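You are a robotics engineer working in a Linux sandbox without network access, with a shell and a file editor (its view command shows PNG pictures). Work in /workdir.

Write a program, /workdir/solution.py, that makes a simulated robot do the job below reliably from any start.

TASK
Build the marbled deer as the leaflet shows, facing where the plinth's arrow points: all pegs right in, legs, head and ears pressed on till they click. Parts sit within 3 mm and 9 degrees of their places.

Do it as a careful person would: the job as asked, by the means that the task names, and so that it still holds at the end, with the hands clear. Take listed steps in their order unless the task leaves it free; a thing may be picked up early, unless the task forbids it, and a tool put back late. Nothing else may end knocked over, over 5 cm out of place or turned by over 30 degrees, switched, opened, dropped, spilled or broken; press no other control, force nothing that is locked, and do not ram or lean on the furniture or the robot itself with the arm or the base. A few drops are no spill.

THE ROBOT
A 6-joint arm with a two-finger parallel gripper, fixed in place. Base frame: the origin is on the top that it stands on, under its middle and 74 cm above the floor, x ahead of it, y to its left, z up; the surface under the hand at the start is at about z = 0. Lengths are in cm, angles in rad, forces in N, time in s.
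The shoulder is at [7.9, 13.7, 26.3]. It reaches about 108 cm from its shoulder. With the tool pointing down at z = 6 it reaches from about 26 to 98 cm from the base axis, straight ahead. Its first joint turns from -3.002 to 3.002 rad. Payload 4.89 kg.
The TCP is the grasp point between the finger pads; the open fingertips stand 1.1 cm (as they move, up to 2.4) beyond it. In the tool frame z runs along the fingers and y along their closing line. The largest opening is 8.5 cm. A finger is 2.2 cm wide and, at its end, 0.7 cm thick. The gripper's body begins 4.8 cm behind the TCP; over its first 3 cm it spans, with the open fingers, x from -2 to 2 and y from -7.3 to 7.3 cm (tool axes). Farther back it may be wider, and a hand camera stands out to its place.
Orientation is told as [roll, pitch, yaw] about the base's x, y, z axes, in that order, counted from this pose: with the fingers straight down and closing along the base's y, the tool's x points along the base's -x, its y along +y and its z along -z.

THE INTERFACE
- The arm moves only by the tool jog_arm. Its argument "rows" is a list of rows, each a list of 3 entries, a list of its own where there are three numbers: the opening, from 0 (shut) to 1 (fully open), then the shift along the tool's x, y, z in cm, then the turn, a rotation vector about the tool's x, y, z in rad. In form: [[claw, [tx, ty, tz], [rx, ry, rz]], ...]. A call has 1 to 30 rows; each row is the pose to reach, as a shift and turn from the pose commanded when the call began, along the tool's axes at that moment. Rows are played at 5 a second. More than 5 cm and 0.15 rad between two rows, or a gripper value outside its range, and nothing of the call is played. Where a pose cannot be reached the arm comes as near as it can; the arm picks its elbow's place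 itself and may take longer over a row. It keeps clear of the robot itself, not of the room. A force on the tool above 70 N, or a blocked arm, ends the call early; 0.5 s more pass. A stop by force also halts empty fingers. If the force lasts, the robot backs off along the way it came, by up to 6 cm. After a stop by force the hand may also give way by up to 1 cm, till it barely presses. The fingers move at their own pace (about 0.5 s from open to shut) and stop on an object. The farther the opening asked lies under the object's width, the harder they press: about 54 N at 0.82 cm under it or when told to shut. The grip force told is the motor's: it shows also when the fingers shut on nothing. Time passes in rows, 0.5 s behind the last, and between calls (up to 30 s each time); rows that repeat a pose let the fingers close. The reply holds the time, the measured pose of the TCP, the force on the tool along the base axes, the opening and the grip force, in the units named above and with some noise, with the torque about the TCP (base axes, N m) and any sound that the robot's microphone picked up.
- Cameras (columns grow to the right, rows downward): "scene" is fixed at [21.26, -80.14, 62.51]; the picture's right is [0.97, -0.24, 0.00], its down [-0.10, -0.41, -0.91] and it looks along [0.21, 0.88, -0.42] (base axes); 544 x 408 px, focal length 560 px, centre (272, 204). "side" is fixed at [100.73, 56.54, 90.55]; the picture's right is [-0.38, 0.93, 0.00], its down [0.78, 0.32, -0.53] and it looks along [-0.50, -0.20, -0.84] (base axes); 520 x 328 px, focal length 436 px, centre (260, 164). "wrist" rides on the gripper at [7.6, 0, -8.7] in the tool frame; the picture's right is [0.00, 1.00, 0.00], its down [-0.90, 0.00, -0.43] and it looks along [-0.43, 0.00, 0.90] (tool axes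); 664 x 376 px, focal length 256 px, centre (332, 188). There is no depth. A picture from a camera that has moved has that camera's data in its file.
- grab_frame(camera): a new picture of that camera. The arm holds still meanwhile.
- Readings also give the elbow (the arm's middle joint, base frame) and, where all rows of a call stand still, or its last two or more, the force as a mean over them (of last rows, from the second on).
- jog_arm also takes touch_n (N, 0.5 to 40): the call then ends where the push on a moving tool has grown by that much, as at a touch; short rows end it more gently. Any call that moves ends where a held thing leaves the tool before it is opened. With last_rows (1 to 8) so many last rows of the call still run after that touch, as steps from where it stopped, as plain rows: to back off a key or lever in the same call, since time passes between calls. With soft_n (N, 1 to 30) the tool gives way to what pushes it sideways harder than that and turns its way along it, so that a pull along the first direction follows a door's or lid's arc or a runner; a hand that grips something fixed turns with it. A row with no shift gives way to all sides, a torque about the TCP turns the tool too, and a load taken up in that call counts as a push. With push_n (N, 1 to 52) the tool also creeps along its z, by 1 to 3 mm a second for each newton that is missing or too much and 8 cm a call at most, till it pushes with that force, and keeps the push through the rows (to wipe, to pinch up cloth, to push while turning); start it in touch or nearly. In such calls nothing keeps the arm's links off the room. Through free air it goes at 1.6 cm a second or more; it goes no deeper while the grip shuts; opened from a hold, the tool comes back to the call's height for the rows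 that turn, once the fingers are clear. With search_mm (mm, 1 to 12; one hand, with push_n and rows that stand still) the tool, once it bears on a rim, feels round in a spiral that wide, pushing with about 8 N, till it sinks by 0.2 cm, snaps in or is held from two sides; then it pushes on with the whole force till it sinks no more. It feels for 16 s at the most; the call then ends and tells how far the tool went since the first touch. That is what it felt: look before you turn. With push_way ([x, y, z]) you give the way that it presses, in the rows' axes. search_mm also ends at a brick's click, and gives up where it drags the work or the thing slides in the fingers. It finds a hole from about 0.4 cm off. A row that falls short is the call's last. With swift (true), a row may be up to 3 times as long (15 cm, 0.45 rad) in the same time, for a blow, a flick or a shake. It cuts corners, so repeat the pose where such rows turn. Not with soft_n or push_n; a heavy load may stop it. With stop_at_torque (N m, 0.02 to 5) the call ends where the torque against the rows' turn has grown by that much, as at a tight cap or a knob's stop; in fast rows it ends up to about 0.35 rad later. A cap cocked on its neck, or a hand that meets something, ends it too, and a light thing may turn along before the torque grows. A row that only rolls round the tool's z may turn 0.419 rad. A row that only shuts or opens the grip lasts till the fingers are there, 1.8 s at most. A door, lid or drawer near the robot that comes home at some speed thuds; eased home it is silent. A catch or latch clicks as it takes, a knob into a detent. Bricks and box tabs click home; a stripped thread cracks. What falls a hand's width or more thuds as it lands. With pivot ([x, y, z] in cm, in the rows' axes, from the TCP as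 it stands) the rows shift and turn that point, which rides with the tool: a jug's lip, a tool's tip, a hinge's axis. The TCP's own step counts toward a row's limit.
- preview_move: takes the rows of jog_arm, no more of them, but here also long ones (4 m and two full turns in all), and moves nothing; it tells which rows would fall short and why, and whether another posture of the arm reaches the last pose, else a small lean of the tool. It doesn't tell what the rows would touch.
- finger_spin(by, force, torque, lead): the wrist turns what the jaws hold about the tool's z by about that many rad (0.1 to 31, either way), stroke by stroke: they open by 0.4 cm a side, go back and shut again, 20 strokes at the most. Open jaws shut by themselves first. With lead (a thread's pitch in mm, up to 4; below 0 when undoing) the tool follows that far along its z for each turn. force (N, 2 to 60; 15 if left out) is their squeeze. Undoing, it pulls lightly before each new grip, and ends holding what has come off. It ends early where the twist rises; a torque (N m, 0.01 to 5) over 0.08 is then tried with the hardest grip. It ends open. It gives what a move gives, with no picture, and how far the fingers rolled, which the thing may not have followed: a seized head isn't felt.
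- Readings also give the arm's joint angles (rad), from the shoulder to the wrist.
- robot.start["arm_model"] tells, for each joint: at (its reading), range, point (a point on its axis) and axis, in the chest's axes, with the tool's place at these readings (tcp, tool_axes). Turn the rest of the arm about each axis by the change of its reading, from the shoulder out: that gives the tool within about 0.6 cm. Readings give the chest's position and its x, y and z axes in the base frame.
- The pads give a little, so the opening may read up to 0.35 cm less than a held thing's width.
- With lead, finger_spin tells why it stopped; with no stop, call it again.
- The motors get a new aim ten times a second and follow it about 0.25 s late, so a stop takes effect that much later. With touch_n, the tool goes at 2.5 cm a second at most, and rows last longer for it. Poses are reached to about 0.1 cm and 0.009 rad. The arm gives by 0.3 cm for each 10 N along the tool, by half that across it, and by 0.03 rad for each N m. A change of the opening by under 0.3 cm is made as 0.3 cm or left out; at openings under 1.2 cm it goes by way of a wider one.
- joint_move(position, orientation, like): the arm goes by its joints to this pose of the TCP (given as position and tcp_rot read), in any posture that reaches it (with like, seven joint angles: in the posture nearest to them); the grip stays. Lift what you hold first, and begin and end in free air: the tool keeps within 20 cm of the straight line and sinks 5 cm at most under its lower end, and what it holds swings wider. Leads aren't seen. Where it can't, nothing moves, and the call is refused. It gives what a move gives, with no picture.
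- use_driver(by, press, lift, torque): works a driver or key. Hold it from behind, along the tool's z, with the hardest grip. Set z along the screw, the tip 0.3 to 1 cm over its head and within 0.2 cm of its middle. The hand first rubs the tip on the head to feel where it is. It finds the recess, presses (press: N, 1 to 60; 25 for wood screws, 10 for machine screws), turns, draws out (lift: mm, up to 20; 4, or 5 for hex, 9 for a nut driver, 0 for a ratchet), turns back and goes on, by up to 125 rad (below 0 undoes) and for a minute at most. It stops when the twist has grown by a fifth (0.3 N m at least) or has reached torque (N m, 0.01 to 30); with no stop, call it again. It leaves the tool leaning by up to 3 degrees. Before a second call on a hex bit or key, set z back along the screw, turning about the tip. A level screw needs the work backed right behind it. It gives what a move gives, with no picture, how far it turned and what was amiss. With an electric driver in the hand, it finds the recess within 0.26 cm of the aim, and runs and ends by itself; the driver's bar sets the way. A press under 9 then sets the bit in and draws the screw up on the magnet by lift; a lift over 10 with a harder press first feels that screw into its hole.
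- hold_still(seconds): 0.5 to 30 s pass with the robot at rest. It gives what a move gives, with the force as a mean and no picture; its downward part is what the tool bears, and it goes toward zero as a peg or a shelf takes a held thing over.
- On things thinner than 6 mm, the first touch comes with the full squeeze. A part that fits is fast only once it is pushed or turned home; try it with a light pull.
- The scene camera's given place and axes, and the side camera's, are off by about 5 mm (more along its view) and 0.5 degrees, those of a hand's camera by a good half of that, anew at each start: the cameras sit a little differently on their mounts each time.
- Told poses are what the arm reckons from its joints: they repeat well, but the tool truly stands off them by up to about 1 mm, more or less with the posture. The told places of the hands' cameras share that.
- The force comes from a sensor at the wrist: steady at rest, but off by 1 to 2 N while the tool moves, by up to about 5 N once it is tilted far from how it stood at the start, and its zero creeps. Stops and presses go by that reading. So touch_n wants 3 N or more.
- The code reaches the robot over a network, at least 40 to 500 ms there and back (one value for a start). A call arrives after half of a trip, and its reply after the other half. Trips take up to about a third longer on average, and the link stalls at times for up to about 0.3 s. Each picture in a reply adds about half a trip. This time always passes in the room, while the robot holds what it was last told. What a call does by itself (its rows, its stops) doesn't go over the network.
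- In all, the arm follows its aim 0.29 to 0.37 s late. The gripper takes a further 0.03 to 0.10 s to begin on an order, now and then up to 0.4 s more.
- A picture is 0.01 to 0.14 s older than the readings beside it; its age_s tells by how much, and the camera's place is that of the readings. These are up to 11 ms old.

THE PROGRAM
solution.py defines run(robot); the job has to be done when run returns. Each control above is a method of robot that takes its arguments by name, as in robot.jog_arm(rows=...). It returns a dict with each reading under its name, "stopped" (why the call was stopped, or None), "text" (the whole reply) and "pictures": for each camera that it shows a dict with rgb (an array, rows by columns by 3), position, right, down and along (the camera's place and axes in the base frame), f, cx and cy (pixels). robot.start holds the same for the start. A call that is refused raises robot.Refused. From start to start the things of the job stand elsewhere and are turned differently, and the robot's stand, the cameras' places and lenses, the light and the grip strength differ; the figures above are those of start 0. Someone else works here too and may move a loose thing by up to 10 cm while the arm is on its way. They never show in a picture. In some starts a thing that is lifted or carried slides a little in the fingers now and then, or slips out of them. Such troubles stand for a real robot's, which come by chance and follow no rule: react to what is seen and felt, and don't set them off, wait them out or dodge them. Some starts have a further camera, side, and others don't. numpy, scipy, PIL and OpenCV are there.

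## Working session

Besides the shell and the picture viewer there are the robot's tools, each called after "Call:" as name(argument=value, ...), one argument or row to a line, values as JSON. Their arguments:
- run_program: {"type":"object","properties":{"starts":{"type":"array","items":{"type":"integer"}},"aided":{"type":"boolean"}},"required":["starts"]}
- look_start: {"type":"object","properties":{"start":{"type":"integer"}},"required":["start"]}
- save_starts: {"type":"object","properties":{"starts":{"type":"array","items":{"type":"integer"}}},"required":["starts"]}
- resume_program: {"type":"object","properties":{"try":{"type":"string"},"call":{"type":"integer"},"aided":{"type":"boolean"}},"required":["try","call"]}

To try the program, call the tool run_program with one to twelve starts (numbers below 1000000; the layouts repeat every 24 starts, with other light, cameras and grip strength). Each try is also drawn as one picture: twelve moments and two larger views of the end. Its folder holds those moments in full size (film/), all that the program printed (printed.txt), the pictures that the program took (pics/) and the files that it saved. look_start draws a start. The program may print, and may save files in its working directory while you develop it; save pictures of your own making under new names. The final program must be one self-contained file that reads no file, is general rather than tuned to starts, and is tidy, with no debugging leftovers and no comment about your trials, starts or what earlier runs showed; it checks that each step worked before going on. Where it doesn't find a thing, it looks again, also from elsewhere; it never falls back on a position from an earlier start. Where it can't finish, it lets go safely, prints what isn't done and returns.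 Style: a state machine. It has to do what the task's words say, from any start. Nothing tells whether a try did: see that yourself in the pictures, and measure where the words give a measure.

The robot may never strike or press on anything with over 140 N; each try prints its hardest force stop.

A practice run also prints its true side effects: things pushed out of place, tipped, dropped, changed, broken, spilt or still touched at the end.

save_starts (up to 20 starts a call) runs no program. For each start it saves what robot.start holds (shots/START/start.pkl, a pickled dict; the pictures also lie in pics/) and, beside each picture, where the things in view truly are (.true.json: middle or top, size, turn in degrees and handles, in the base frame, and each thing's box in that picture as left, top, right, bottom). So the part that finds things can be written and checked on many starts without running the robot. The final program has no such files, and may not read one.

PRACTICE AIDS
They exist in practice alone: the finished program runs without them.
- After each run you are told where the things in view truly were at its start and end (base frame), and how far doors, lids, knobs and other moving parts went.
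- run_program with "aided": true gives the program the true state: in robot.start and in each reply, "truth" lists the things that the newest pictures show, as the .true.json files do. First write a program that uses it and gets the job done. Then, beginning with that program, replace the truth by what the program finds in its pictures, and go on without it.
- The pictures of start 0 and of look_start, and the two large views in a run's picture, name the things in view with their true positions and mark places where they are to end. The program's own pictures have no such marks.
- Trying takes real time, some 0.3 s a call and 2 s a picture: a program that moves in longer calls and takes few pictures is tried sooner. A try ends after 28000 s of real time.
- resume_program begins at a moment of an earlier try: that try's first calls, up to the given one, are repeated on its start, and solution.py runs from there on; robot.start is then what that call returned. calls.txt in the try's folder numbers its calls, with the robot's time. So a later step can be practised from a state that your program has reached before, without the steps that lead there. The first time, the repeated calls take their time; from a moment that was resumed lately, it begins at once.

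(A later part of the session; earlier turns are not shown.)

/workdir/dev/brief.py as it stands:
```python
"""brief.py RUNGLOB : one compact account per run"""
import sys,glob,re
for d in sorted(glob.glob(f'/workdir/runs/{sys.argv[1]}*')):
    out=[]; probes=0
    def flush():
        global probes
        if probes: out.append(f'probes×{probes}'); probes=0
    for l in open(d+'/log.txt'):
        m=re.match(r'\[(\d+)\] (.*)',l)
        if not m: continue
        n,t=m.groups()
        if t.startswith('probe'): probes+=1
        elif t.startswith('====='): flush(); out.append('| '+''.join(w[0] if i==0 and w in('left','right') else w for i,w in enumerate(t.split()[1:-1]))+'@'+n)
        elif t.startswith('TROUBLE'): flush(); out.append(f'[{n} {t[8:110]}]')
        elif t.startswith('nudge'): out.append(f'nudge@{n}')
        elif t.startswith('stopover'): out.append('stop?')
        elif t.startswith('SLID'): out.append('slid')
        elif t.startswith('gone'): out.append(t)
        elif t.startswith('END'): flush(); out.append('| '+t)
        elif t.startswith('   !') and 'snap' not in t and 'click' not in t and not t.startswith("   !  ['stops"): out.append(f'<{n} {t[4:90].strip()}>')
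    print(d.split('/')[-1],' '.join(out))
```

```bash
cd /workdir; ls runs/028_start143 | head -50; cat dev/sheet.py; cat dev/pic.py; cat dev/lib.py; cat dev/src/h_recognise.py
```

```text
calls.log
calls.txt
film
film.png
k0096_left_leg.pkl
k0230_right_leg.pkl
k0366_body.pkl
k0410_left_arm.pkl
k0448_right_arm.pkl
k0479_right_arm.pkl
k0509_right_arm.pkl
k0636_right_arm.pkl
k0706_tail.pkl
k0748_tail.pkl
k0862_collar.pkl
k0901_head.pkl
k0964_left_ear.pkl
k1022_right_ear.pkl
k1062_right_ear.pkl
k1094_right_ear.pkl
k1168_left_antler.pkl
k1211_right_antler.pkl
k1252_muzzle.pkl
k1319_muzzle.pkl
k1455_muzzle.pkl
k1582_muzzle.pkl
k1662_muzzle.pkl
k1700_muzzle.pkl
k1858_muzzle.pkl
log.txt
pics
printed.txt
replies.pkl
s0051_calib.jpg
s0096_calib.jpg
s0102_inspect.jpg
s0107_pregrasp.jpg
s0113_inhand.jpg
s0121_inhand.jpg
s0121_seat.jpg
s0124_inhand.jpg
s0124_seat.jpg
s0140_check.jpg
s0144_pregrasp.jpg
s0163_check.jpg
s0166_pregrasp.jpg
s0185_check.jpg
s0188_pregrasp.jpg
s0207_check.jpg
s0211_pregrasp.jpg
#!/usr/bin/env python3
"""sheet.py run [first last] : stacks the snapshots"""
import sys,glob,cv2,numpy as np,os
run=glob.glob(f'/workdir/runs/{sys.argv[1]}*')[0]; a,b=(int(sys.argv[2]),int(sys.argv[3])) if len(sys.argv)>3 else (0,9999)
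pat=sys.argv[4].split(',') if len(sys.argv)>4 else ['']
tiles=[]
for f in sorted(glob.glob(run+'/s[0-9]*.jpg')):
    if a<=int(os.path.basename(f)[1:5])<=b and any(p in f for p in pat):
        im=cv2.imread(f); tiles+=[im[:,i:i+280] for i in range(0,im.shape[1],280)]
n=5; tiles=tiles[:20]; o=np.zeros(((len(tiles)+n-1)//n*280,n*280,3),np.uint8)
for k,t in enumerate(tiles): o[k//n*280:k//n*280+280,k%n*280:k%n*280+280]=t
cv2.imwrite('/tmp/sheet.png',o); print(len(tiles))
"""pic.py RUN n n n : the wrist pictures of those calls -> /tmp/pic.png"""
exec(open('/workdir/dev/lib.py').read())
rp=Replay(sys.argv[1]); ims=[]
for n in map(int,sys.argv[2:]):
    while not rp.R[n][3]['pictures']: n-=1
    im=list(rp.full(n)['pictures'].values())[0]['rgb'][::-1,::-1,::-1].copy(); cv2.putText(im,str(n),(3,14),0,.5,(0,255,255),1); ims.append(im)
cv2.imwrite('/tmp/pic.png',grid(ims,2))
import glob,pickle,sys,os,inspect,time
import types
for f in ['head']+sorted(os.path.basename(x)[:-3] for x in glob.glob('/workdir/dev/src/?_*.py')):
    p=f'/workdir/dev/src/{f}.py'; exec(compile(open(p).read(),p,'exec'))
np.set_printoptions(precision=3,suppress=True,linewidth=170)
def grid(ims,n):
    h=max(i.shape[0] for i in ims);w=max(i.shape[1] for i in ims);r=(len(ims)+n-1)//n
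    o=np.zeros((r*h,n*w,3),np.uint8)
    for k,i in enumerate(ims): o[k//n*h:k//n*h+i.shape[0],k%n*w:k%n*w+i.shape[1]]=i
    return o
def draw(view,shape,T,screens=(),size=300,label='',half=None):
    e=outline(shape,T,view,screens,1.5); o,w=find_edges(view,e,1.)
    P=view.project(carry(T,shape.points)); P=np.clip(P,0,view.size); c=(P.min(0)+P.max(0))/2; h=half or max(np.ptp(P,axis=0).max()/2+8,20); k=size/(2*h)
    M=np.array([[-k,0,size/2+k*c[0]],[0,-k,size/2+k*c[1]]])
    im=cv2.warpAffine(np.clip(view.rgb*view.grey,0,255).astype(np.uint8)[:,:,::-1].copy(),M,(size,size),flags=cv2.INTER_CUBIC)
    for p,oo,ww in zip(e.pixels@M[:,:2].T+M[:,2],o,w):
        col=(0,255,0) if abs(oo)<.7 and ww>.15 else (0,0,255)
        cv2.circle(im,tuple((p*8).round().astype(int)),5,col,-1,cv2.LINE_AA,3)
    cv2.putText(im,label,(3,12),0,.42,(0,255,255),1)
    return im
exec(compile(open('/workdir/dev/devkit.py').read(),'/workdir/dev/devkit.py','exec'))
def log(*a): print(*[round(float(x),3) if isinstance(x,(float,np.floating)) else x for x in a])
def replies(run):
    d=glob.glob(f'/workdir/runs/{run}*')[0]; out=[]
    with open(d+'/replies.pkl','rb') as f:
        while True:
            try: out.append(pickle.load(f))
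            except EOFError: break
    return d,out
thaw=lambda p:_thaw(pickle.load(open(p,'rb')),{})
class Replay:
    """Plays back a run's replies from call n on."""
    class Refused(Exception): pass
    def __init__(s,run,n=0):
        s.d,R=replies(run); s.R={r[0]:r for r in R}; s.n=n; _STATE['n']=n
        s.start=s.full(min(s.R)) if min(s.R)==0 else None
    def full(s,n):
        r=dict(s.R[n][3]); k=n-min(s.R)
        r['pictures']={c:dict(p,rgb=cv2.imdecode(p['rgb'],1)) for c,p in r['pictures'].items()}
        return r
    def __getattr__(s,name):
        def call(**kw):
            s.n+=1; _STATE['n']=s.n
            if s.n not in s.R or s.R[s.n][1]!=name: raise EOFError(f'replay diverges at {s.n}: {name}')
            return s.full(s.n)
        return call
def resumed(run,label):
    d=glob.glob(f'/workdir/runs/{run}*')[0]; f=sorted(glob.glob(f'{d}/k*{label}*.pkl'))[0]
    b=thaw(f); b.hand.robot=Replay(run,int(os.path.basename(f)[1:5])); return b
os.makedirs('/tmp/rp',exist_ok=True); os.chdir('/tmp/rp')
import json
def shot_truth(s):
    tr={}
    for f in glob.glob(f'/workdir/shots/{s}/pics/*.true.json'):
        for t in json.load(open(f))['things']: tr[t['name']+str(t['centre'])]=t
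    return list(tr.values())
def run_views(run):
    """all pictures of a run as (n, camera name, View), and the truth"""
    rp=Replay(run); hand=Hand(rp); out=[]; tr={}; reading=rp.start
    for n in sorted(rp.R):
        r=rp.full(n)
        for t in r.get('truth',[]): tr[t['name']+str(np.round(t['centre']))]=t
        if 'position' in r: reading=r
        for c,p in r['pictures'].items():
            if c=='wrist':
                H=camera_pose(p)@inverse(hand.camera.told); v=View(p,H,hand.camera,[s.moved(H) for s in finger_screens(min(reading['width'],8.5))]+arm_screens(H)[:-1])
            else: v=View(p,camera_pose(p),Camera(np.eye(4)),arm_screens(tool_pose(reading)))
            v.hand=tool_pose(reading); out.append((n,c,v))
    return out,list(tr.values())
def bgr(v): return np.clip(v.rgb*v.grey,0,255).astype(np.uint8)[:,:,::-1].copy()
def survey_data(run,upto=100):
    """wrist views (calibrated), kept scout, truth"""
    d=glob.glob(f'/workdir/runs/{run}*')[0]; b=thaw(sorted(glob.glob(d+'/k*survey*.pkl'))[0]); rp=Replay(run); V=[]; w=8.5
    for n in sorted(rp.R):
        if n>upto: break
        r=rp.R[n][3]; w=min(r.get('width',w),8.5)
        if 'wrist' in r['pictures'] and n>6:
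            p=rp.full(n)['pictures']['wrist']; H=camera_pose(p)@inverse(b.hand.camera.told)
            v=View(p,H,b.hand.camera,[s.moved(H) for s in finger_screens(w)]+arm_screens(H)[:-1]); v.n=n; V.append(v)
    return V,b,pickle.load(open(d+'/truth.pkl','rb'))
def crop(v,place,r,size=200):
    c=v.project(np.array(place,float)); h=r*v.f/((place-v.pose[:3,3])@v.pose[:3,2]); k=size/(2*h)
    return cv2.warpAffine(bgr(v),np.array([[-k,0,size/2+k*c[0]],[0,-k,size/2+k*c[1]]]),(size,size),flags=cv2.INTER_CUBIC)
def views_of(run,b,a,z):
    rp=Replay(run); V=[]; w=8.5
    for n in sorted(rp.R):
        r=rp.R[n][3]; w=min(r.get('width',w),8.5)
        if a<=n<=z and 'wrist' in r['pictures']:
            p=rp.full(n)['pictures']['wrist']; H=camera_pose(p)@inverse(b.hand.camera.told)
            v=View(p,H,b.hand.camera,[s.moved(H) for s in finger_screens(w)]+arm_screens(H)[:-1]); v.n=n; V.append(v)
    return V
# ---------------------------------------------------------------- recognising parts

MAIN_COLOUR = {kind: shape.solids[0].colour for kind, shape in SHAPES.items()}
LYING = np.array([1.0, 1.0, 0.25, 0.1, 0.1, 0.5])
STANDING = np.array([1.0, 1.0, 0.12, 0.006, 0.006, 0.5])
ANYHOW = np.array([1.0, 1.0, 1.0, 0.4, 0.4, 0.5])


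def levelled(down):
    """The least turn that makes this direction point down."""
    axis = np.cross(down, -Z)
    size = np.linalg.norm(axis)
    return turn((axis / size if size > 1e-6 else X) * np.arctan2(size, -down[2]))


def spread_directions(n):
    z = 1 - (2 * np.arange(n) + 1) / n
    angle = np.arange(n) * np.pi * (3 - np.sqrt(5))
    return np.c_[np.sqrt(1 - z * z) * np.cos(angle), np.sqrt(1 - z * z) * np.sin(angle), z]


DOWNS = np.r_[[-Z], spread_directions(1500)]
BETWEEN = np.arccos(np.clip(DOWNS @ DOWNS.T, -1, 1))


def underside(kind, T):
    """The height of a thing's lowest point."""
    return T[2, 3] + (HULLS[kind].points @ T[2, :3]).min()


def on_table(kind, R, level=0.0):
    """The pose in which a part so turned rests on the table, with its middle over the origin."""
    middle = R @ SHAPES[kind].middle
    return frame((-middle[0], -middle[1], level - (HULLS[kind].points @ R[2]).min()), R)


@lru_cache(None)
def settling(kind):
    """Which of DOWNS, in a part's axes, point down when it is at rest; and into which of those rests it topples from each."""
    shape = HULLS[kind]
    bulk = [np.prod(np.ptp(solid.points, axis=0)) for solid in shape.solids]
    height = ((shape.points - np.average([solid.middle for solid in shape.solids], 0, bulk)) @ DOWNS.T).max(0)
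    ends = np.where(BETWEEN < 0.16, height, np.inf).argmin(1)
    for _ in range(6):
        ends = ends[ends]
    found = [] if "ear" in kind or kind == "antler" else [0]
    for end in sorted(set(ends), key=lambda end: height[end]):
        found += [end] * all(BETWEEN[end, other] > 0.4 for other in found)
    return found, BETWEEN[np.ix_(ends, found)].argmin(1)


@lru_cache(None)
def resting_poses(kind):
    """The poses in which a part can lie or stand on the table, upright first if it can stand."""
    return [on_table(kind, levelled(down)) for down in DOWNS[[0] if kind in ("plinth", "block") else settling(kind)[0]]]


def paint(shape, T, view, corner, size, scale=1.0):
    """A picture of the shape's colours (numbered by PAINTS, 0 for none) in a window of the view."""
    image = np.zeros(size[::-1], np.uint8)
    C = inverse(view.pose) @ T
    eye = inverse(C)[:3, 3]
    layers = [(np.linalg.norm(s.middle - eye), s.points[::1 + len(s.points) // 200 * 2], s.colour) for s in shape.solids]
    layers += [(0, m.points, m.colour) for m in shape.marks if unit(eye - m.points.mean(0)) @ m.normal > 0.3]
    for _, points, colour in sorted(layers, key=lambda layer: -layer[0]):
        hull = cv2.convexHull(((view.pixels(carry(C, points)) - corner) * scale * 16).clip(-1e6, 1e6).astype(np.int32))
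        cv2.fillConvexPoly(image, hull, PAINTS.index(colour), cv2.LINE_8, 4)
    return image


PAINTS = ["none", "blue", "pink", "teal", "gold", "wood", "white", "black", "hole", "gap"]


def is_support(solid):
    """Whether it is the plinth's disc or a part of the block, on which a part may come to lie."""
    return solid.colour in ("wood", "black") and 6 < solid.radius < 13


def grain(image, faint):
    """The strength and direction of a picture's edges, as two layers that match where edges run alike."""
    image = cv2.GaussianBlur(image, (0, 0), 0.7).reshape(image.shape[:2] + (-1,))
    dy, dx = np.gradient(image, axis=(0, 1))
    layers = np.dstack([(dx * dx - dy * dy).sum(-1), (2 * dx * dy).sum(-1)])
    return layers / ((dx * dx + dy * dy).sum(-1, keepdims=True) + faint ** 2)


def painted_grain(image):
    return grain(np.dstack([image > 0, image > PAINTS.index("white")]).astype(np.float32), 0.2)


class Patch:
    """A square of a view round a place, with how much each pixel speaks for each paint."""

    def __init__(self, view, place, radius, screens):
        self.view, eye = view, view.pose[:3, 3]
        depth = max((place - eye) @ view.pose[:3, 2], 3.0)
        half = radius * view.f * np.linalg.norm(place - eye) / depth ** 2
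        self.scale = min(1.0, 40 / half)
        self.corner = view.project(place) - half
        self.size = (int(2 * half * self.scale) + 1,) * 2
        pixels = self.corner + np.stack(np.meshgrid(*map(np.arange, self.size)), -1) / self.scale
        rgb = view.sample(pixels)
        rays = unit(view.rays(pixels.reshape(-1, 2)))
        hit = first_hit([s for s in screens if not is_support(s)] + view.screens, eye, rays, 0.1).reshape(self.size)
        self.open = view.inside(pixels) & (hit > np.linalg.norm(place - eye))
        self.free = view.inside(pixels) & np.isinf(hit)
        plain = self.free & (likeness(rgb, "white") > 0.5)
        ground = np.median(rgb[plain].mean(-1)) if plain.sum() > 20 else 1.0
        light = rgb.mean(-1) / ground
        self.like = {colour: likeness(rgb, colour) for colour in PAINTS[1:6]}
        coloured = np.max(list(self.like.values()), 0)
        self.like["white"] = likeness(rgb, "white") * (0.35 + 0.65 * ramp(light, 1.02, 1.22))
        self.like["black"] = ramp(light, 0.75, 0.45) * (1 - coloured)
        self.like["hole"] = ramp(rgb[..., 1] / ground, 0.7, 0.4)
        self.like["gap"] = 1 - self.like["teal"] / 2
        self.votes = np.array([0 * light] + [(self.like[colour] - 0.4) * self.open for colour in PAINTS[1:]], np.float32)
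        self.grain = cv2.GaussianBlur(grain((rgb @ CONTRAST / ground).astype(np.float32), 0.025) * self.open[..., None], (0, 0), 0.8)

    def paint(self, shape, T):
        return paint(shape, T, self.view, self.corner, self.size, self.scale)

    def slide(self, shape, T):
        """Slides the shape across the view to where its colours fit best."""
        image = self.paint(shape, T)
        rows, columns = np.nonzero(image)
        if len(rows) < 6:
            return T
        top, left = max(rows.min() - 2, 0), max(columns.min() - 2, 0)
        image = image[top:rows.max() + 3, left:columns.max() + 3]
        total = sum(cv2.matchTemplate(self.votes[k], (image == k).astype(np.float32), cv2.TM_CCORR) for k in np.unique(image) if k)
        column, row = cv2.minMaxLoc(total + cv2.matchTemplate(self.grain, painted_grain(image), cv2.TM_CCORR))[3]
        middle = carry(T, shape.middle)
        moved = self.view.on_level(self.view.project(middle) + np.array([column - left, row - top]) / self.scale, middle[2])
        return shifted(T, moved - middle)

    def gain(self, shape, T):
        image = self.paint(shape, T)
        lines = painted_grain(image)
        return np.take_along_axis(self.votes, image[None].astype(int), 0).sum() + (self.grain * lines).sum() - 0.25 * (lines ** 2).sum()

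    def agreement(self, shape, T):
        """How well the shape's colours are there, and nothing of its main colour is left over round it."""
        image = self.paint(shape, T)
        inside = (image > 0) & self.open
        found = np.take_along_axis(self.votes, image[None].astype(int), 0)[0][inside] + 0.4
        width = max(3, int(0.25 * np.sqrt((image > 0).sum())))
        grow = [cv2.dilate(image, np.ones((2 * n + 1,) * 2, np.uint8)) > 0 for n in (1, width)]
        left = ramp(self.like[shape.solids[0].colour], 0.4, 1.0)[grow[1] & ~grow[0] & self.free].sum()
        return found.sum(), len(found) + left, inside.sum() / max((image > 0).sum(), 1)


Match = namedtuple("Match", "kind pose score")


def judge(kind, result, patches):
    agreed, area, shown = np.transpose([patch.agreement(SHAPES[kind], result.pose) for patch in patches])
    return Match(kind, result.pose, result.score * np.sqrt(agreed.sum() / max(area.sum(), 1)) * ramp(shown.sum(), 0.2, 0.8))


def refine(kind, T, views, screens, windows=NEAR):
    """Fits a loose thing; one that is about to rest on the table is held to that."""
    shape = SHAPES[kind]
    if abs(underside(kind, T)) > 0.3:
        return fit(shape, T, views, ANYHOW, windows, screens)
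    if T[2, 2] > 0.99 and abs(T[2, 3]) < 0.3:
        return fit(shape, T, views, STANDING, windows, screens, prior=frame((T[0, 3], T[1, 3], 0), Z * heading(T[:3, 0])))
    return fit(shape, T, views, LYING, windows, screens)


def best_patches(place, radius, views, screens, count):
    """Patches round a place from the views that show it best, each from another side."""
    ball = place + 0.4 * radius * np.array([0 * X, X, -X, Y, -Y, Z])
    sights = np.array([place - view.pose[:3, 3] for view in views])
    worth = np.array([view.shows(ball, [s for s in screens if not is_support(s)]).mean() ** 2 for view in views]) / np.linalg.norm(sights, axis=1)
    patches = []
    while len(patches) < count and worth.max() > 0:
        patches.append(Patch(views[worth.argmax()], place, radius, screens))
        worth = worth * ramp(unit(sights) @ unit(sights[worth.argmax()]), 0.995, 0.9)
    return patches


def crossing(eyes, points):
    """The point nearest to the lines from the eyes through the points."""
    across = [np.eye(3) - np.outer(way, way) for way in unit(np.subtract(points, eyes))]
    return np.linalg.solve(sum(across) + 1e-3 * np.eye(3), sum(a @ p for a, p in zip(across, points)) + 1e-3 * points[0])


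def tumbled(kind):
    """Poses of a thing that is raised off the table and turned anyhow."""
    return [on_table(kind, levelled(down), 1.0) for down in spread_directions(40)]


def raised(kind):
    return [on_table(kind, np.eye(3), 1.0)] + [shifted(rest, Z * 1.6) for rest in resting_poses(kind)[:3]]


def guesses(kind, place, patches, rests):
    """Poses of a thing near a place, with how well they fit the patches."""
    shape = SHAPES[kind]
    for rest, angle in itertools.product(rests(kind), np.radians(np.arange(0, 360, 3 if kind == "block" else 20 if rests is tumbled else 15))):
        T = patches[0].slide(shape, frame(place * [1, 1, 0], Z * angle) @ rest)
        if rests is not resting_poses:
            middles = [carry(other, shape.middle) for other in (T, patches[1].slide(shape, T))]
            T = shifted(T, crossing([patch.view.pose[:3, 3] for patch in patches[:2]], middles) - middles[0])
        if underside(kind, T) > -0.5:
            yield sum(patch.gain(shape, T) for patch in patches) * (1.1 if T[2, 2] > 0.99 else 1), kind, T


def merit(match):
    """A match's score, with a little more for standing upright, as things mostly do."""
    return match.score + 0.05 * (match.pose[2, 2] > 0.99)


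def differ(one, other):
    return one.kind != other.kind or apart(one.pose, other.pose)[1] > 0.5


def recognise(kinds, place, views, screens, rests=resting_poses, tries=10, most_views=3, hints=()):
    """The things and poses that best explain what the views show at a place, best first."""
    patches = best_patches(place, max(SHAPES[kind].radius for kind in kinds) + 2.0, views, screens, most_views)
    if len(patches) < 2:
        return []
    views, chosen = [patch.view for patch in patches], [(hint.kind, hint.pose) for hint in hints]
    for gain, kind, T in sorted((g for kind in kinds for g in guesses(kind, place, patches, rests)), key=lambda guess: -guess[0]):
        alike = [other for name, other in chosen[len(hints):] if name == kind]
        if len(alike) < tries and len(chosen) < 2 * tries and all(apart(T, other)[1] > 0.45 for other in alike):
            chosen.append((kind, T))
    rough, windows = [], WIDE if kinds == ["block"] else (4, 3, 2, 1.5)
    for match in sorted((judge(kind, refine(kind, T, views, screens, windows), patches) for kind, T in chosen), key=merit, reverse=True):
        if len(rough) < 4 and sum(not differ(match, other) for other in rough) < 2:
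            rough.append(match)
    return sorted((judge(m.kind, refine(m.kind, m.pose, views, screens, (3,) + FINE), patches) for m in rough), key=merit, reverse=True)
```

```bash
cd /workdir; python3 dev/sheet.py 028_start143 0 100 calib; cp /tmp/sheet.png /tmp/s143.png; python3 dev/pic.py 028_start143 42 45 48 51 87 90
```

```text
8
```

View /tmp/s143.png

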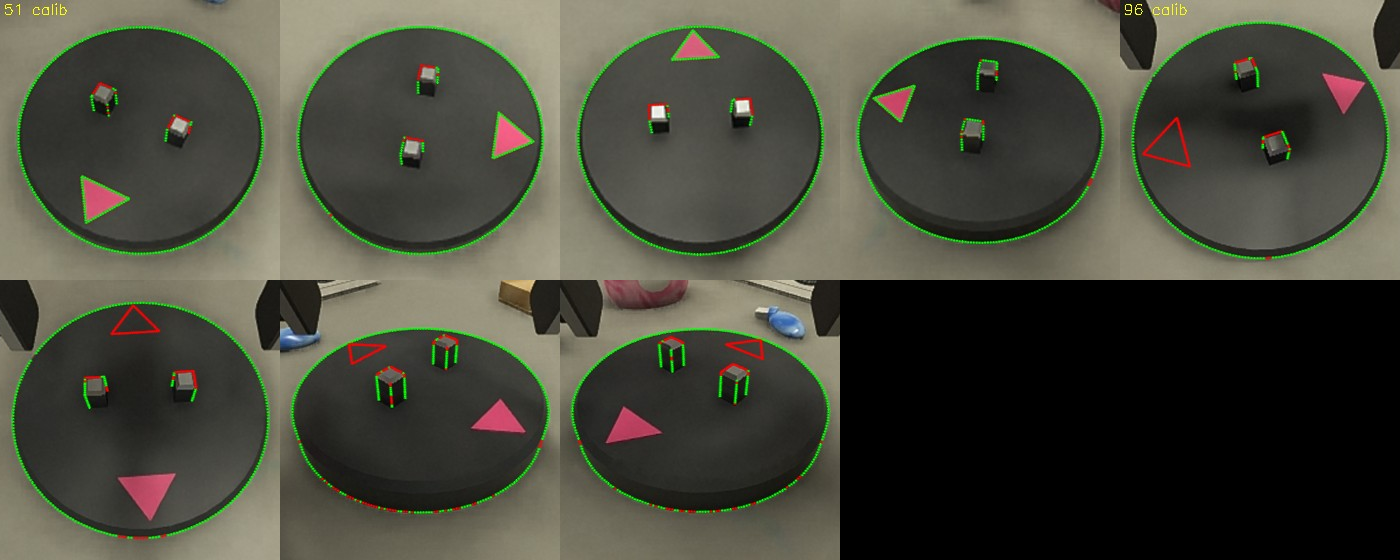

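View /tmp/pic.png

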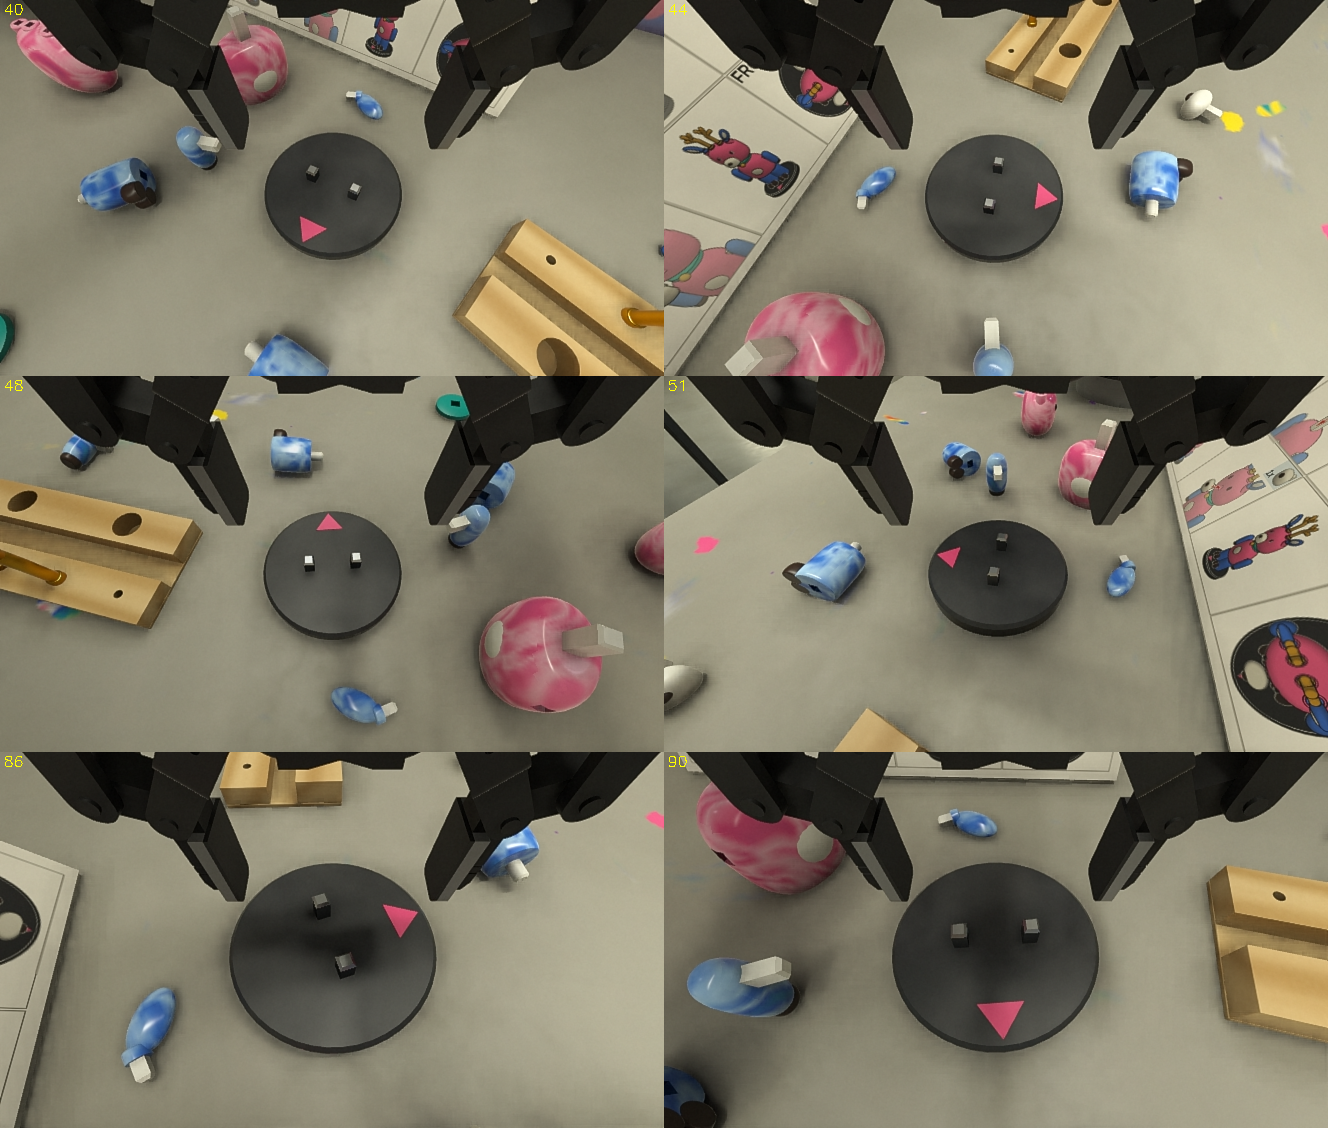

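```bash
cd /workdir; cat dev/src/c_edges.py dev/src/d_fit.py
```

```text
# ---------------------------------------------------------------- pictures and edge fitting

def ramp(v, low, high):
    return np.clip((v - low) / (high - low), 0, 1)


def likeness(rgb, colour):
    """How much balanced pixels (the table is 1, 1, 1) look like a colour, from 0 to 1."""
    r, g, b = np.moveaxis(np.log(np.maximum(rgb, 0) + 0.06), -1, 0)
    light = rgb.mean(-1)
    if colour == "blue":
        return ramp(b - r, 0.12, 0.3) * ramp(g - r, -0.03, 0.06) * ramp(b - g, 0.0, 0.08)
    if colour == "pink":
        return ramp(r - g, 0.12, 0.28) * ramp(b - g, -0.1, 0.0) * ramp(r - b, 0.0, 0.08)
    if colour == "teal":
        return ramp(g - r, 0.25, 0.5) * ramp(g - b, -0.15, -0.03)
    if colour == "gold":
        return ramp(g - b, 0.45, 0.8) * ramp(r - g, 0.05, 0.18)
    if colour == "wood":
        return ramp(r - b, 0.2, 0.35) * ramp(g - b, 0.1, 0.2) * ramp(r - g, 0.03, 0.1) * ramp(g - b, 0.9, 0.6)
    tint = np.maximum(np.abs(r - g), np.abs(b - g))
    if colour == "white":
        return ramp(tint, 0.3, 0.15) * ramp(light, 0.3, 0.6)
    if colour == "black":
        return ramp(light, 0.85, 0.5) * ramp(tint, 0.55, 0.35)
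    return ramp(rgb[..., 1], 0.9, 0.5)


class Camera:
    """A camera's place on its holder, as told and as found."""

    def __init__(self, mount):
        self.told = self.mount = mount


class View:
    """A picture with the pose of what holds the camera, and the solids that stand in its way."""

    def __init__(self, picture, holder, camera, screens=()):
        rgb = picture["rgb"].astype(np.float32)
        some = rgb[::4, ::4].reshape(-1, 3)
        plain = (np.ptp(some, axis=1) < 0.35 * some.max(1)) & (some.mean(1) > 60)
        self.grey = np.median(some[plain], 0) if plain.sum() > 200 else np.full(3, 128, np.float32)
        self.rgb = rgb / self.grey
        self.f, self.centre = picture["f"], np.array([picture["cx"], picture["cy"]]) - 0.5
        self.size = np.array(rgb.shape[1::-1])
        self.holder, self.camera, self.screens = holder, camera, list(screens)

    @property
    def pose(self):
        return self.holder @ self.camera.mount

    def behind(self, screens):
        other = copy.copy(self)
        other.screens = self.screens + list(screens)
        return other

    def moved(self, T):
        """The same picture, with the camera and its screens moved."""
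        other = copy.copy(self)
        other.holder, other.screens = T @ self.holder, [solid.moved(T) for solid in self.screens]
        return other

    def pixels(self, local):
        return self.centre + self.f * local[..., :2] / np.maximum(local[..., 2:], 0.5)

    def project(self, points):
        return self.pixels(carry(inverse(self.pose), points))

    def rays(self, pixels):
        flat = (np.asarray(pixels, float) - self.centre) / self.f
        return np.concatenate([flat, np.ones_like(flat[..., :1])], -1) @ self.pose[:3, :3].T

    def on_level(self, pixels, z):
        eye, rays = self.pose[:3, 3], self.rays(pixels)
        return eye + rays * (z - eye[2]) / np.minimum(rays[..., 2:], -0.02)

    def inside(self, pixels, border=3):
        return ((pixels >= border) & (pixels <= self.size - 1 - border)).all(-1)

    def shows(self, points, screens=(), grow=0.0):
        """Which of the points lie in the picture with nothing before them."""
        eye, flat = self.pose[:3, 3], np.reshape(points, (-1, 3))
        shown = self.inside(self.project(flat)) & ((flat - eye) @ self.pose[:3, 2] > 1)
        shown[shown] = first_hit(self.screens + list(screens), eye, flat[shown] - eye, grow) > 1
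        return shown.reshape(np.shape(points)[:-1])

    def sample(self, pixels, image=None):
        where, image = np.asarray(pixels, np.float32), self.rgb if image is None else image
        got = cv2.remap(image, where.reshape(len(where), -1, 2), None, cv2.INTER_CUBIC, borderMode=cv2.BORDER_REPLICATE)
        return got.reshape(where.shape[:-1] + image.shape[2:])


Edges = namedtuple("Edges", "points pixels normals colours crease source")


def outline(shape, T, view, screens=(), spacing=2.0):
    """Points along the edges of a shape at pose T that the view should show."""
    to_camera = inverse(view.pose) @ T
    eye = inverse(to_camera)[:3, 3]
    pieces = []
    for i, solid in enumerate(shape.solids):
        local = carry(to_camera, solid.points)
        if local[:, 2].min() < 1.0:
            continue
        order = cv2.convexHull(view.pixels(local).astype(np.float32), returnPoints=False).ravel()
        loop = solid.points[order]
        pieces.append((loop, np.roll(loop, -1, 0), solid.colour, i, False, 0, order))
        if len(solid.lines):
            sight = unit(eye - solid.lines[:, 0])[:, None]
            shown = np.flatnonzero(((solid.lines[:, 2:] * sight).sum(-1) > 0.15).all(1))
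            if len(shown):
                pieces.append((solid.lines[shown, 0], solid.lines[shown, 1], solid.colour, i, True, 1, shown))
    for i, mark in enumerate(shape.marks):
        if unit(eye - mark.points.mean(0)) @ mark.normal > 0.3:
            order = np.arange(len(mark.points))
            if cv2.contourArea(view.pixels(carry(to_camera, mark.points)).astype(np.float32), True) < 0:
                order = order[::-1]
            loop = mark.points[order]
            pieces.append((loop, np.roll(loop, -1, 0), mark.colour, -1 - i, False, 2, order))
    found = []
    for start, end, colour, owner, crease, kind, order in pieces:
        step = view.pixels(carry(to_camera, end)) - view.pixels(carry(to_camera, start))
        length = np.linalg.norm(step, axis=1) + 1e-9
        total = np.cumsum(length)
        at = np.arange(spacing / 2, total[-1], max(spacing, total[-1] / 250))
        k = np.searchsorted(total, at)
        share = 1 - (total[k] - at) / length[k]
        n = len(at)
        found.append((start[k] + (end[k] - start[k]) * share[:, None], step[k, ::-1] * [1, -1] / length[k, None],
                      np.full(n, colour, "U6"), np.full(n, owner), np.full(n, crease),
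                      np.c_[np.full(n, kind), np.full(n, owner), order[k], np.roll(order, -1)[k], share]))
    if not found:
        return Edges(np.zeros((0, 3)), np.zeros((0, 2)), np.zeros((0, 2)), np.zeros(0, "U6"), np.zeros(0, bool), np.zeros((0, 5)))
    points, normals, colours, owners, crease, source = (np.concatenate(c) for c in zip(*found))
    pixels = view.pixels(carry(to_camera, points))
    keep = view.inside(pixels)
    rays = points - eye
    reach = np.linalg.norm(rays, axis=1)
    for i, solid in enumerate(shape.solids):
        depth = (1 - solid.entry(eye, rays)) * reach
        keep &= (owners == i) | (depth < np.where(owners < 0, 0.6, 0.0))
    world = carry(T, points)
    eye = view.pose[:3, 3]
    keep &= first_hit(list(screens) + view.screens, eye, world - eye, 0.12) > 1 - 0.15 / reach
    return Edges(points[keep], pixels[keep], normals[keep], colours[keep], crease[keep], source[keep])


CONTRAST = np.array([[0.3, 0.59, 0.11], [0.7, -0.7, 0.0], [-0.3, -0.3, 0.6]], np.float32).T


def find_edges(view, edges, window):
    """For each edge point, the offset of the picture's edge along its normal, and how sure that is."""
    n = len(edges.pixels)
    if not n:
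        return np.zeros(0), np.zeros(0)
    steps = np.arange(-2 * round(2 * window) - 6, 2 * round(2 * window) + 7) / 2
    along = edges.normals[:, ::-1] * [1, -1]
    line = edges.pixels[:, None] + steps[:, None] * edges.normals[:, None]
    rgb = sum(view.sample(line + side * along[:, None]) for side in (-0.8, 0, 0.8)) / 3
    change = (rgb[:, 4:-2] + rgb[:, 5:-1] / 2 - rgb[:, 2:-4] - rgb[:, 1:-5] / 2) @ CONTRAST / 2
    inner, outer = rgb[:, :-6], rgb[:, 6:]
    slope = np.linalg.norm(change, axis=-1)
    strength = slope / (0.25 + (inner + outer).mean(-1) / 2)
    fits = np.ones_like(strength)
    for colour in set(edges.colours):
        rows = (edges.colours == colour) & ~edges.crease
        fits[rows] = 0.15 + 0.85 * likeness(inner[rows], colour)
        if colour == "gold":
            fits[rows] = np.maximum(fits[rows], 0.7 * likeness(inner[rows], "black"))
        if colour == "hole":
            fits[rows] *= change[rows, :, 0] > 0
        elif colour != "white":
            fits[rows] *= 1 - 0.5 * likeness(outer[rows], colour)
    offsets = steps[3:-3]
    peak = np.zeros_like(strength, bool)
    peak[:, 1:-1] = (slope[:, 1:-1] >= slope[:, :-2]) & (slope[:, 1:-1] > slope[:, 2:])
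    sure = peak * fits * strength ** 2 / (strength ** 2 + 0.035 ** 2)
    best = (sure * (0.1 + np.minimum(strength, 0.2)) * np.exp(-0.5 * (offsets / window) ** 2)).argmax(1)
    best = np.clip(best, 1, len(offsets) - 2)
    row = np.arange(n)
    before, here, after = (slope[row, best + k] for k in (-1, 0, 1))
    fine = np.clip((after - before) / np.maximum(2 * here - before - after, 1e-6) / 4, -0.25, 0.25)
    return offsets[best] + fine, sure[row, best] * np.where(edges.crease, 0.4, 1.0)


def pixel_gradient(view, local, normals):
    """How a point's pixel moves along the normal as the point moves along the camera's axes."""
    flat = (normals * local[:, :2]).sum(1, keepdims=True) / local[:, 2:]
    return np.c_[normals, -flat] * view.f / local[:, 2:]
Fit = namedtuple("Fit", "pose score spread seen")
WIDE, NEAR, FINE = (8, 6, 4, 3, 2, 1.5, 1, 1), (4, 3, 2, 1.5, 1, 1), (2, 1.5, 1, 1)
EDGE_NOISE, VIEW_NOISE = 1.0, 0.015
MOUNT_ERROR = np.array([0.2, 0.2, 0.3, 0.004, 0.004, 0.004])


def weights(offsets, sure, window):
    return sure / (1 + (offsets / (0.3 + 0.4 * window)) ** 2) ** 2 / EDGE_NOISE ** 2


def drop_unknowns(H, g, spreads):
    """Takes the last unknowns, which have these spreads about zero, out of normal equations."""
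    n = len(g) - len(spreads)
    gain = H[:n, n:] @ np.linalg.inv(H[n:, n:] + np.diag(1 / np.square(spreads)))
    return H[:n, :n] - gain @ H[n:, :n], g[:n] - gain @ g[n:]


def fit(shape, start, views, spread, windows=NEAR, screens=(), axes=np.eye(3), prior=None, pivot=None, spacing=2.0, slack=0.0):
    """The pose at which the shape's edges lie best on those of the pictures.

    spread tells how far it may be from prior: three shifts of the pivot and three turns, along axes.
    The score is the share of the edges that the pictures bear out; slack is how far the shape itself may be off.
    """
    prior = start if prior is None else prior
    pivot = shape.middle if pivot is None else pivot
    T, hold = start, 1 / np.square(spread)
    for window in windows:
        centre = carry(T, pivot)
        H, g, hits, seen = np.zeros((7, 7)), np.zeros(7), 0.0, 0.0
        for view in views:
            edges = outline(shape, T, view, screens, spacing * (1.5 if window > 2 else 1))
            if len(edges.points) < 4:
                continue
            world, pose = carry(T, edges.points), view.pose
            local = carry(inverse(pose), world)
            loose = np.maximum(slack * view.f / local[:, 2], 1)
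            offsets, sure = find_edges(view, edges, max(window, loose.mean()))
            slope = pixel_gradient(view, local, edges.normals) @ pose[:3, :3].T
            swell = np.where(edges.crease, 0.0, 1.0)
            J = np.c_[slope @ axes, np.cross(world - centre, slope) @ axes, swell, slope]
            w = weights(offsets / loose, sure, window) / loose ** 2
            dH, dg = drop_unknowns(J.T @ (J * w[:, None]), J.T @ (w * offsets), [VIEW_NOISE if len(views) > 1 else 1e-4] * 3)
            H, g = H + dH, g + dg
            hits += (ramp(sure, 0.1, 0.4) * ramp(np.abs(offsets) / loose, 1.5, 0.7))[~edges.crease].sum()
            seen += swell.sum()
        H, g = drop_unknowns(H, g, [0.15])
        back = np.r_[(carry(prior, pivot) - centre) @ axes, Rotation.from_matrix(prior[:3, :3] @ T[:3, :3].T).as_rotvec() @ axes]
        H = H + np.diag(hold)
        change = np.linalg.solve(H, g + hold * back)
        R = turn(axes @ change[3:])
        T = frame(centre + axes @ change[:3] - R @ centre, R) @ T
    return Fit(T, hits / max(seen, 1), np.sqrt(np.diag(np.linalg.inv(H))), seen)


def calibrate(camera, targets, windows):
    """Finds the camera's true place on the hand. targets: [shape, pose, views, spread of the pose]."""
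    for window in windows:
        H = np.diag(1 / np.square(MOUNT_ERROR))
        g, back = H @ twist(camera.mount, camera.told), []
        for shape, T, views, spread in targets:
            A, b = np.zeros((12, 12)), np.zeros(12)
            for view in views:
                edges = outline(shape, T, view)
                offsets, sure = find_edges(view, edges, window)
                C = inverse(view.pose) @ T
                local = carry(C, edges.points)
                slope = pixel_gradient(view, local, edges.normals)
                own = slope @ C[:3, :3]
                J = np.c_[-slope, -np.cross(local, slope), own, np.cross(edges.points, own), slope]
                w = weights(offsets, sure, window)
                dA, db = drop_unknowns(J.T @ (J * w[:, None]), J.T @ (w * offsets), [VIEW_NOISE] * 3)
                A, b = A + dA, b + db
            dH, dg = drop_unknowns(A, b, spread)
            H, g = H + dH, g + dg
            back.append((A[6:, 6:] + np.diag(1 / np.square(spread)), A[6:, :6], b[6:]))
        change = np.linalg.solve(H, g)
        camera.mount = camera.mount @ frame(change[:3], change[3:])
        for target, (own, mixed, b) in zip(targets, back):
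            step = np.linalg.solve(own, b - mixed @ change)
            target[1] = target[1] @ frame(step[:3], step[3:])
```

```bash
cd /workdir; python3 dev/brief.py 028_start136 | cut -c1-200 | tail -70
```

```text
028_start136 | rearEARLY@91 | collarEARLY@125 [135 examine the collar can't be made out where it was] | lleg@149 | rleg@190 | body@232 | larm@274 | rarm@312 | tail@351 | collar@390 | head@433 | lear@4
```

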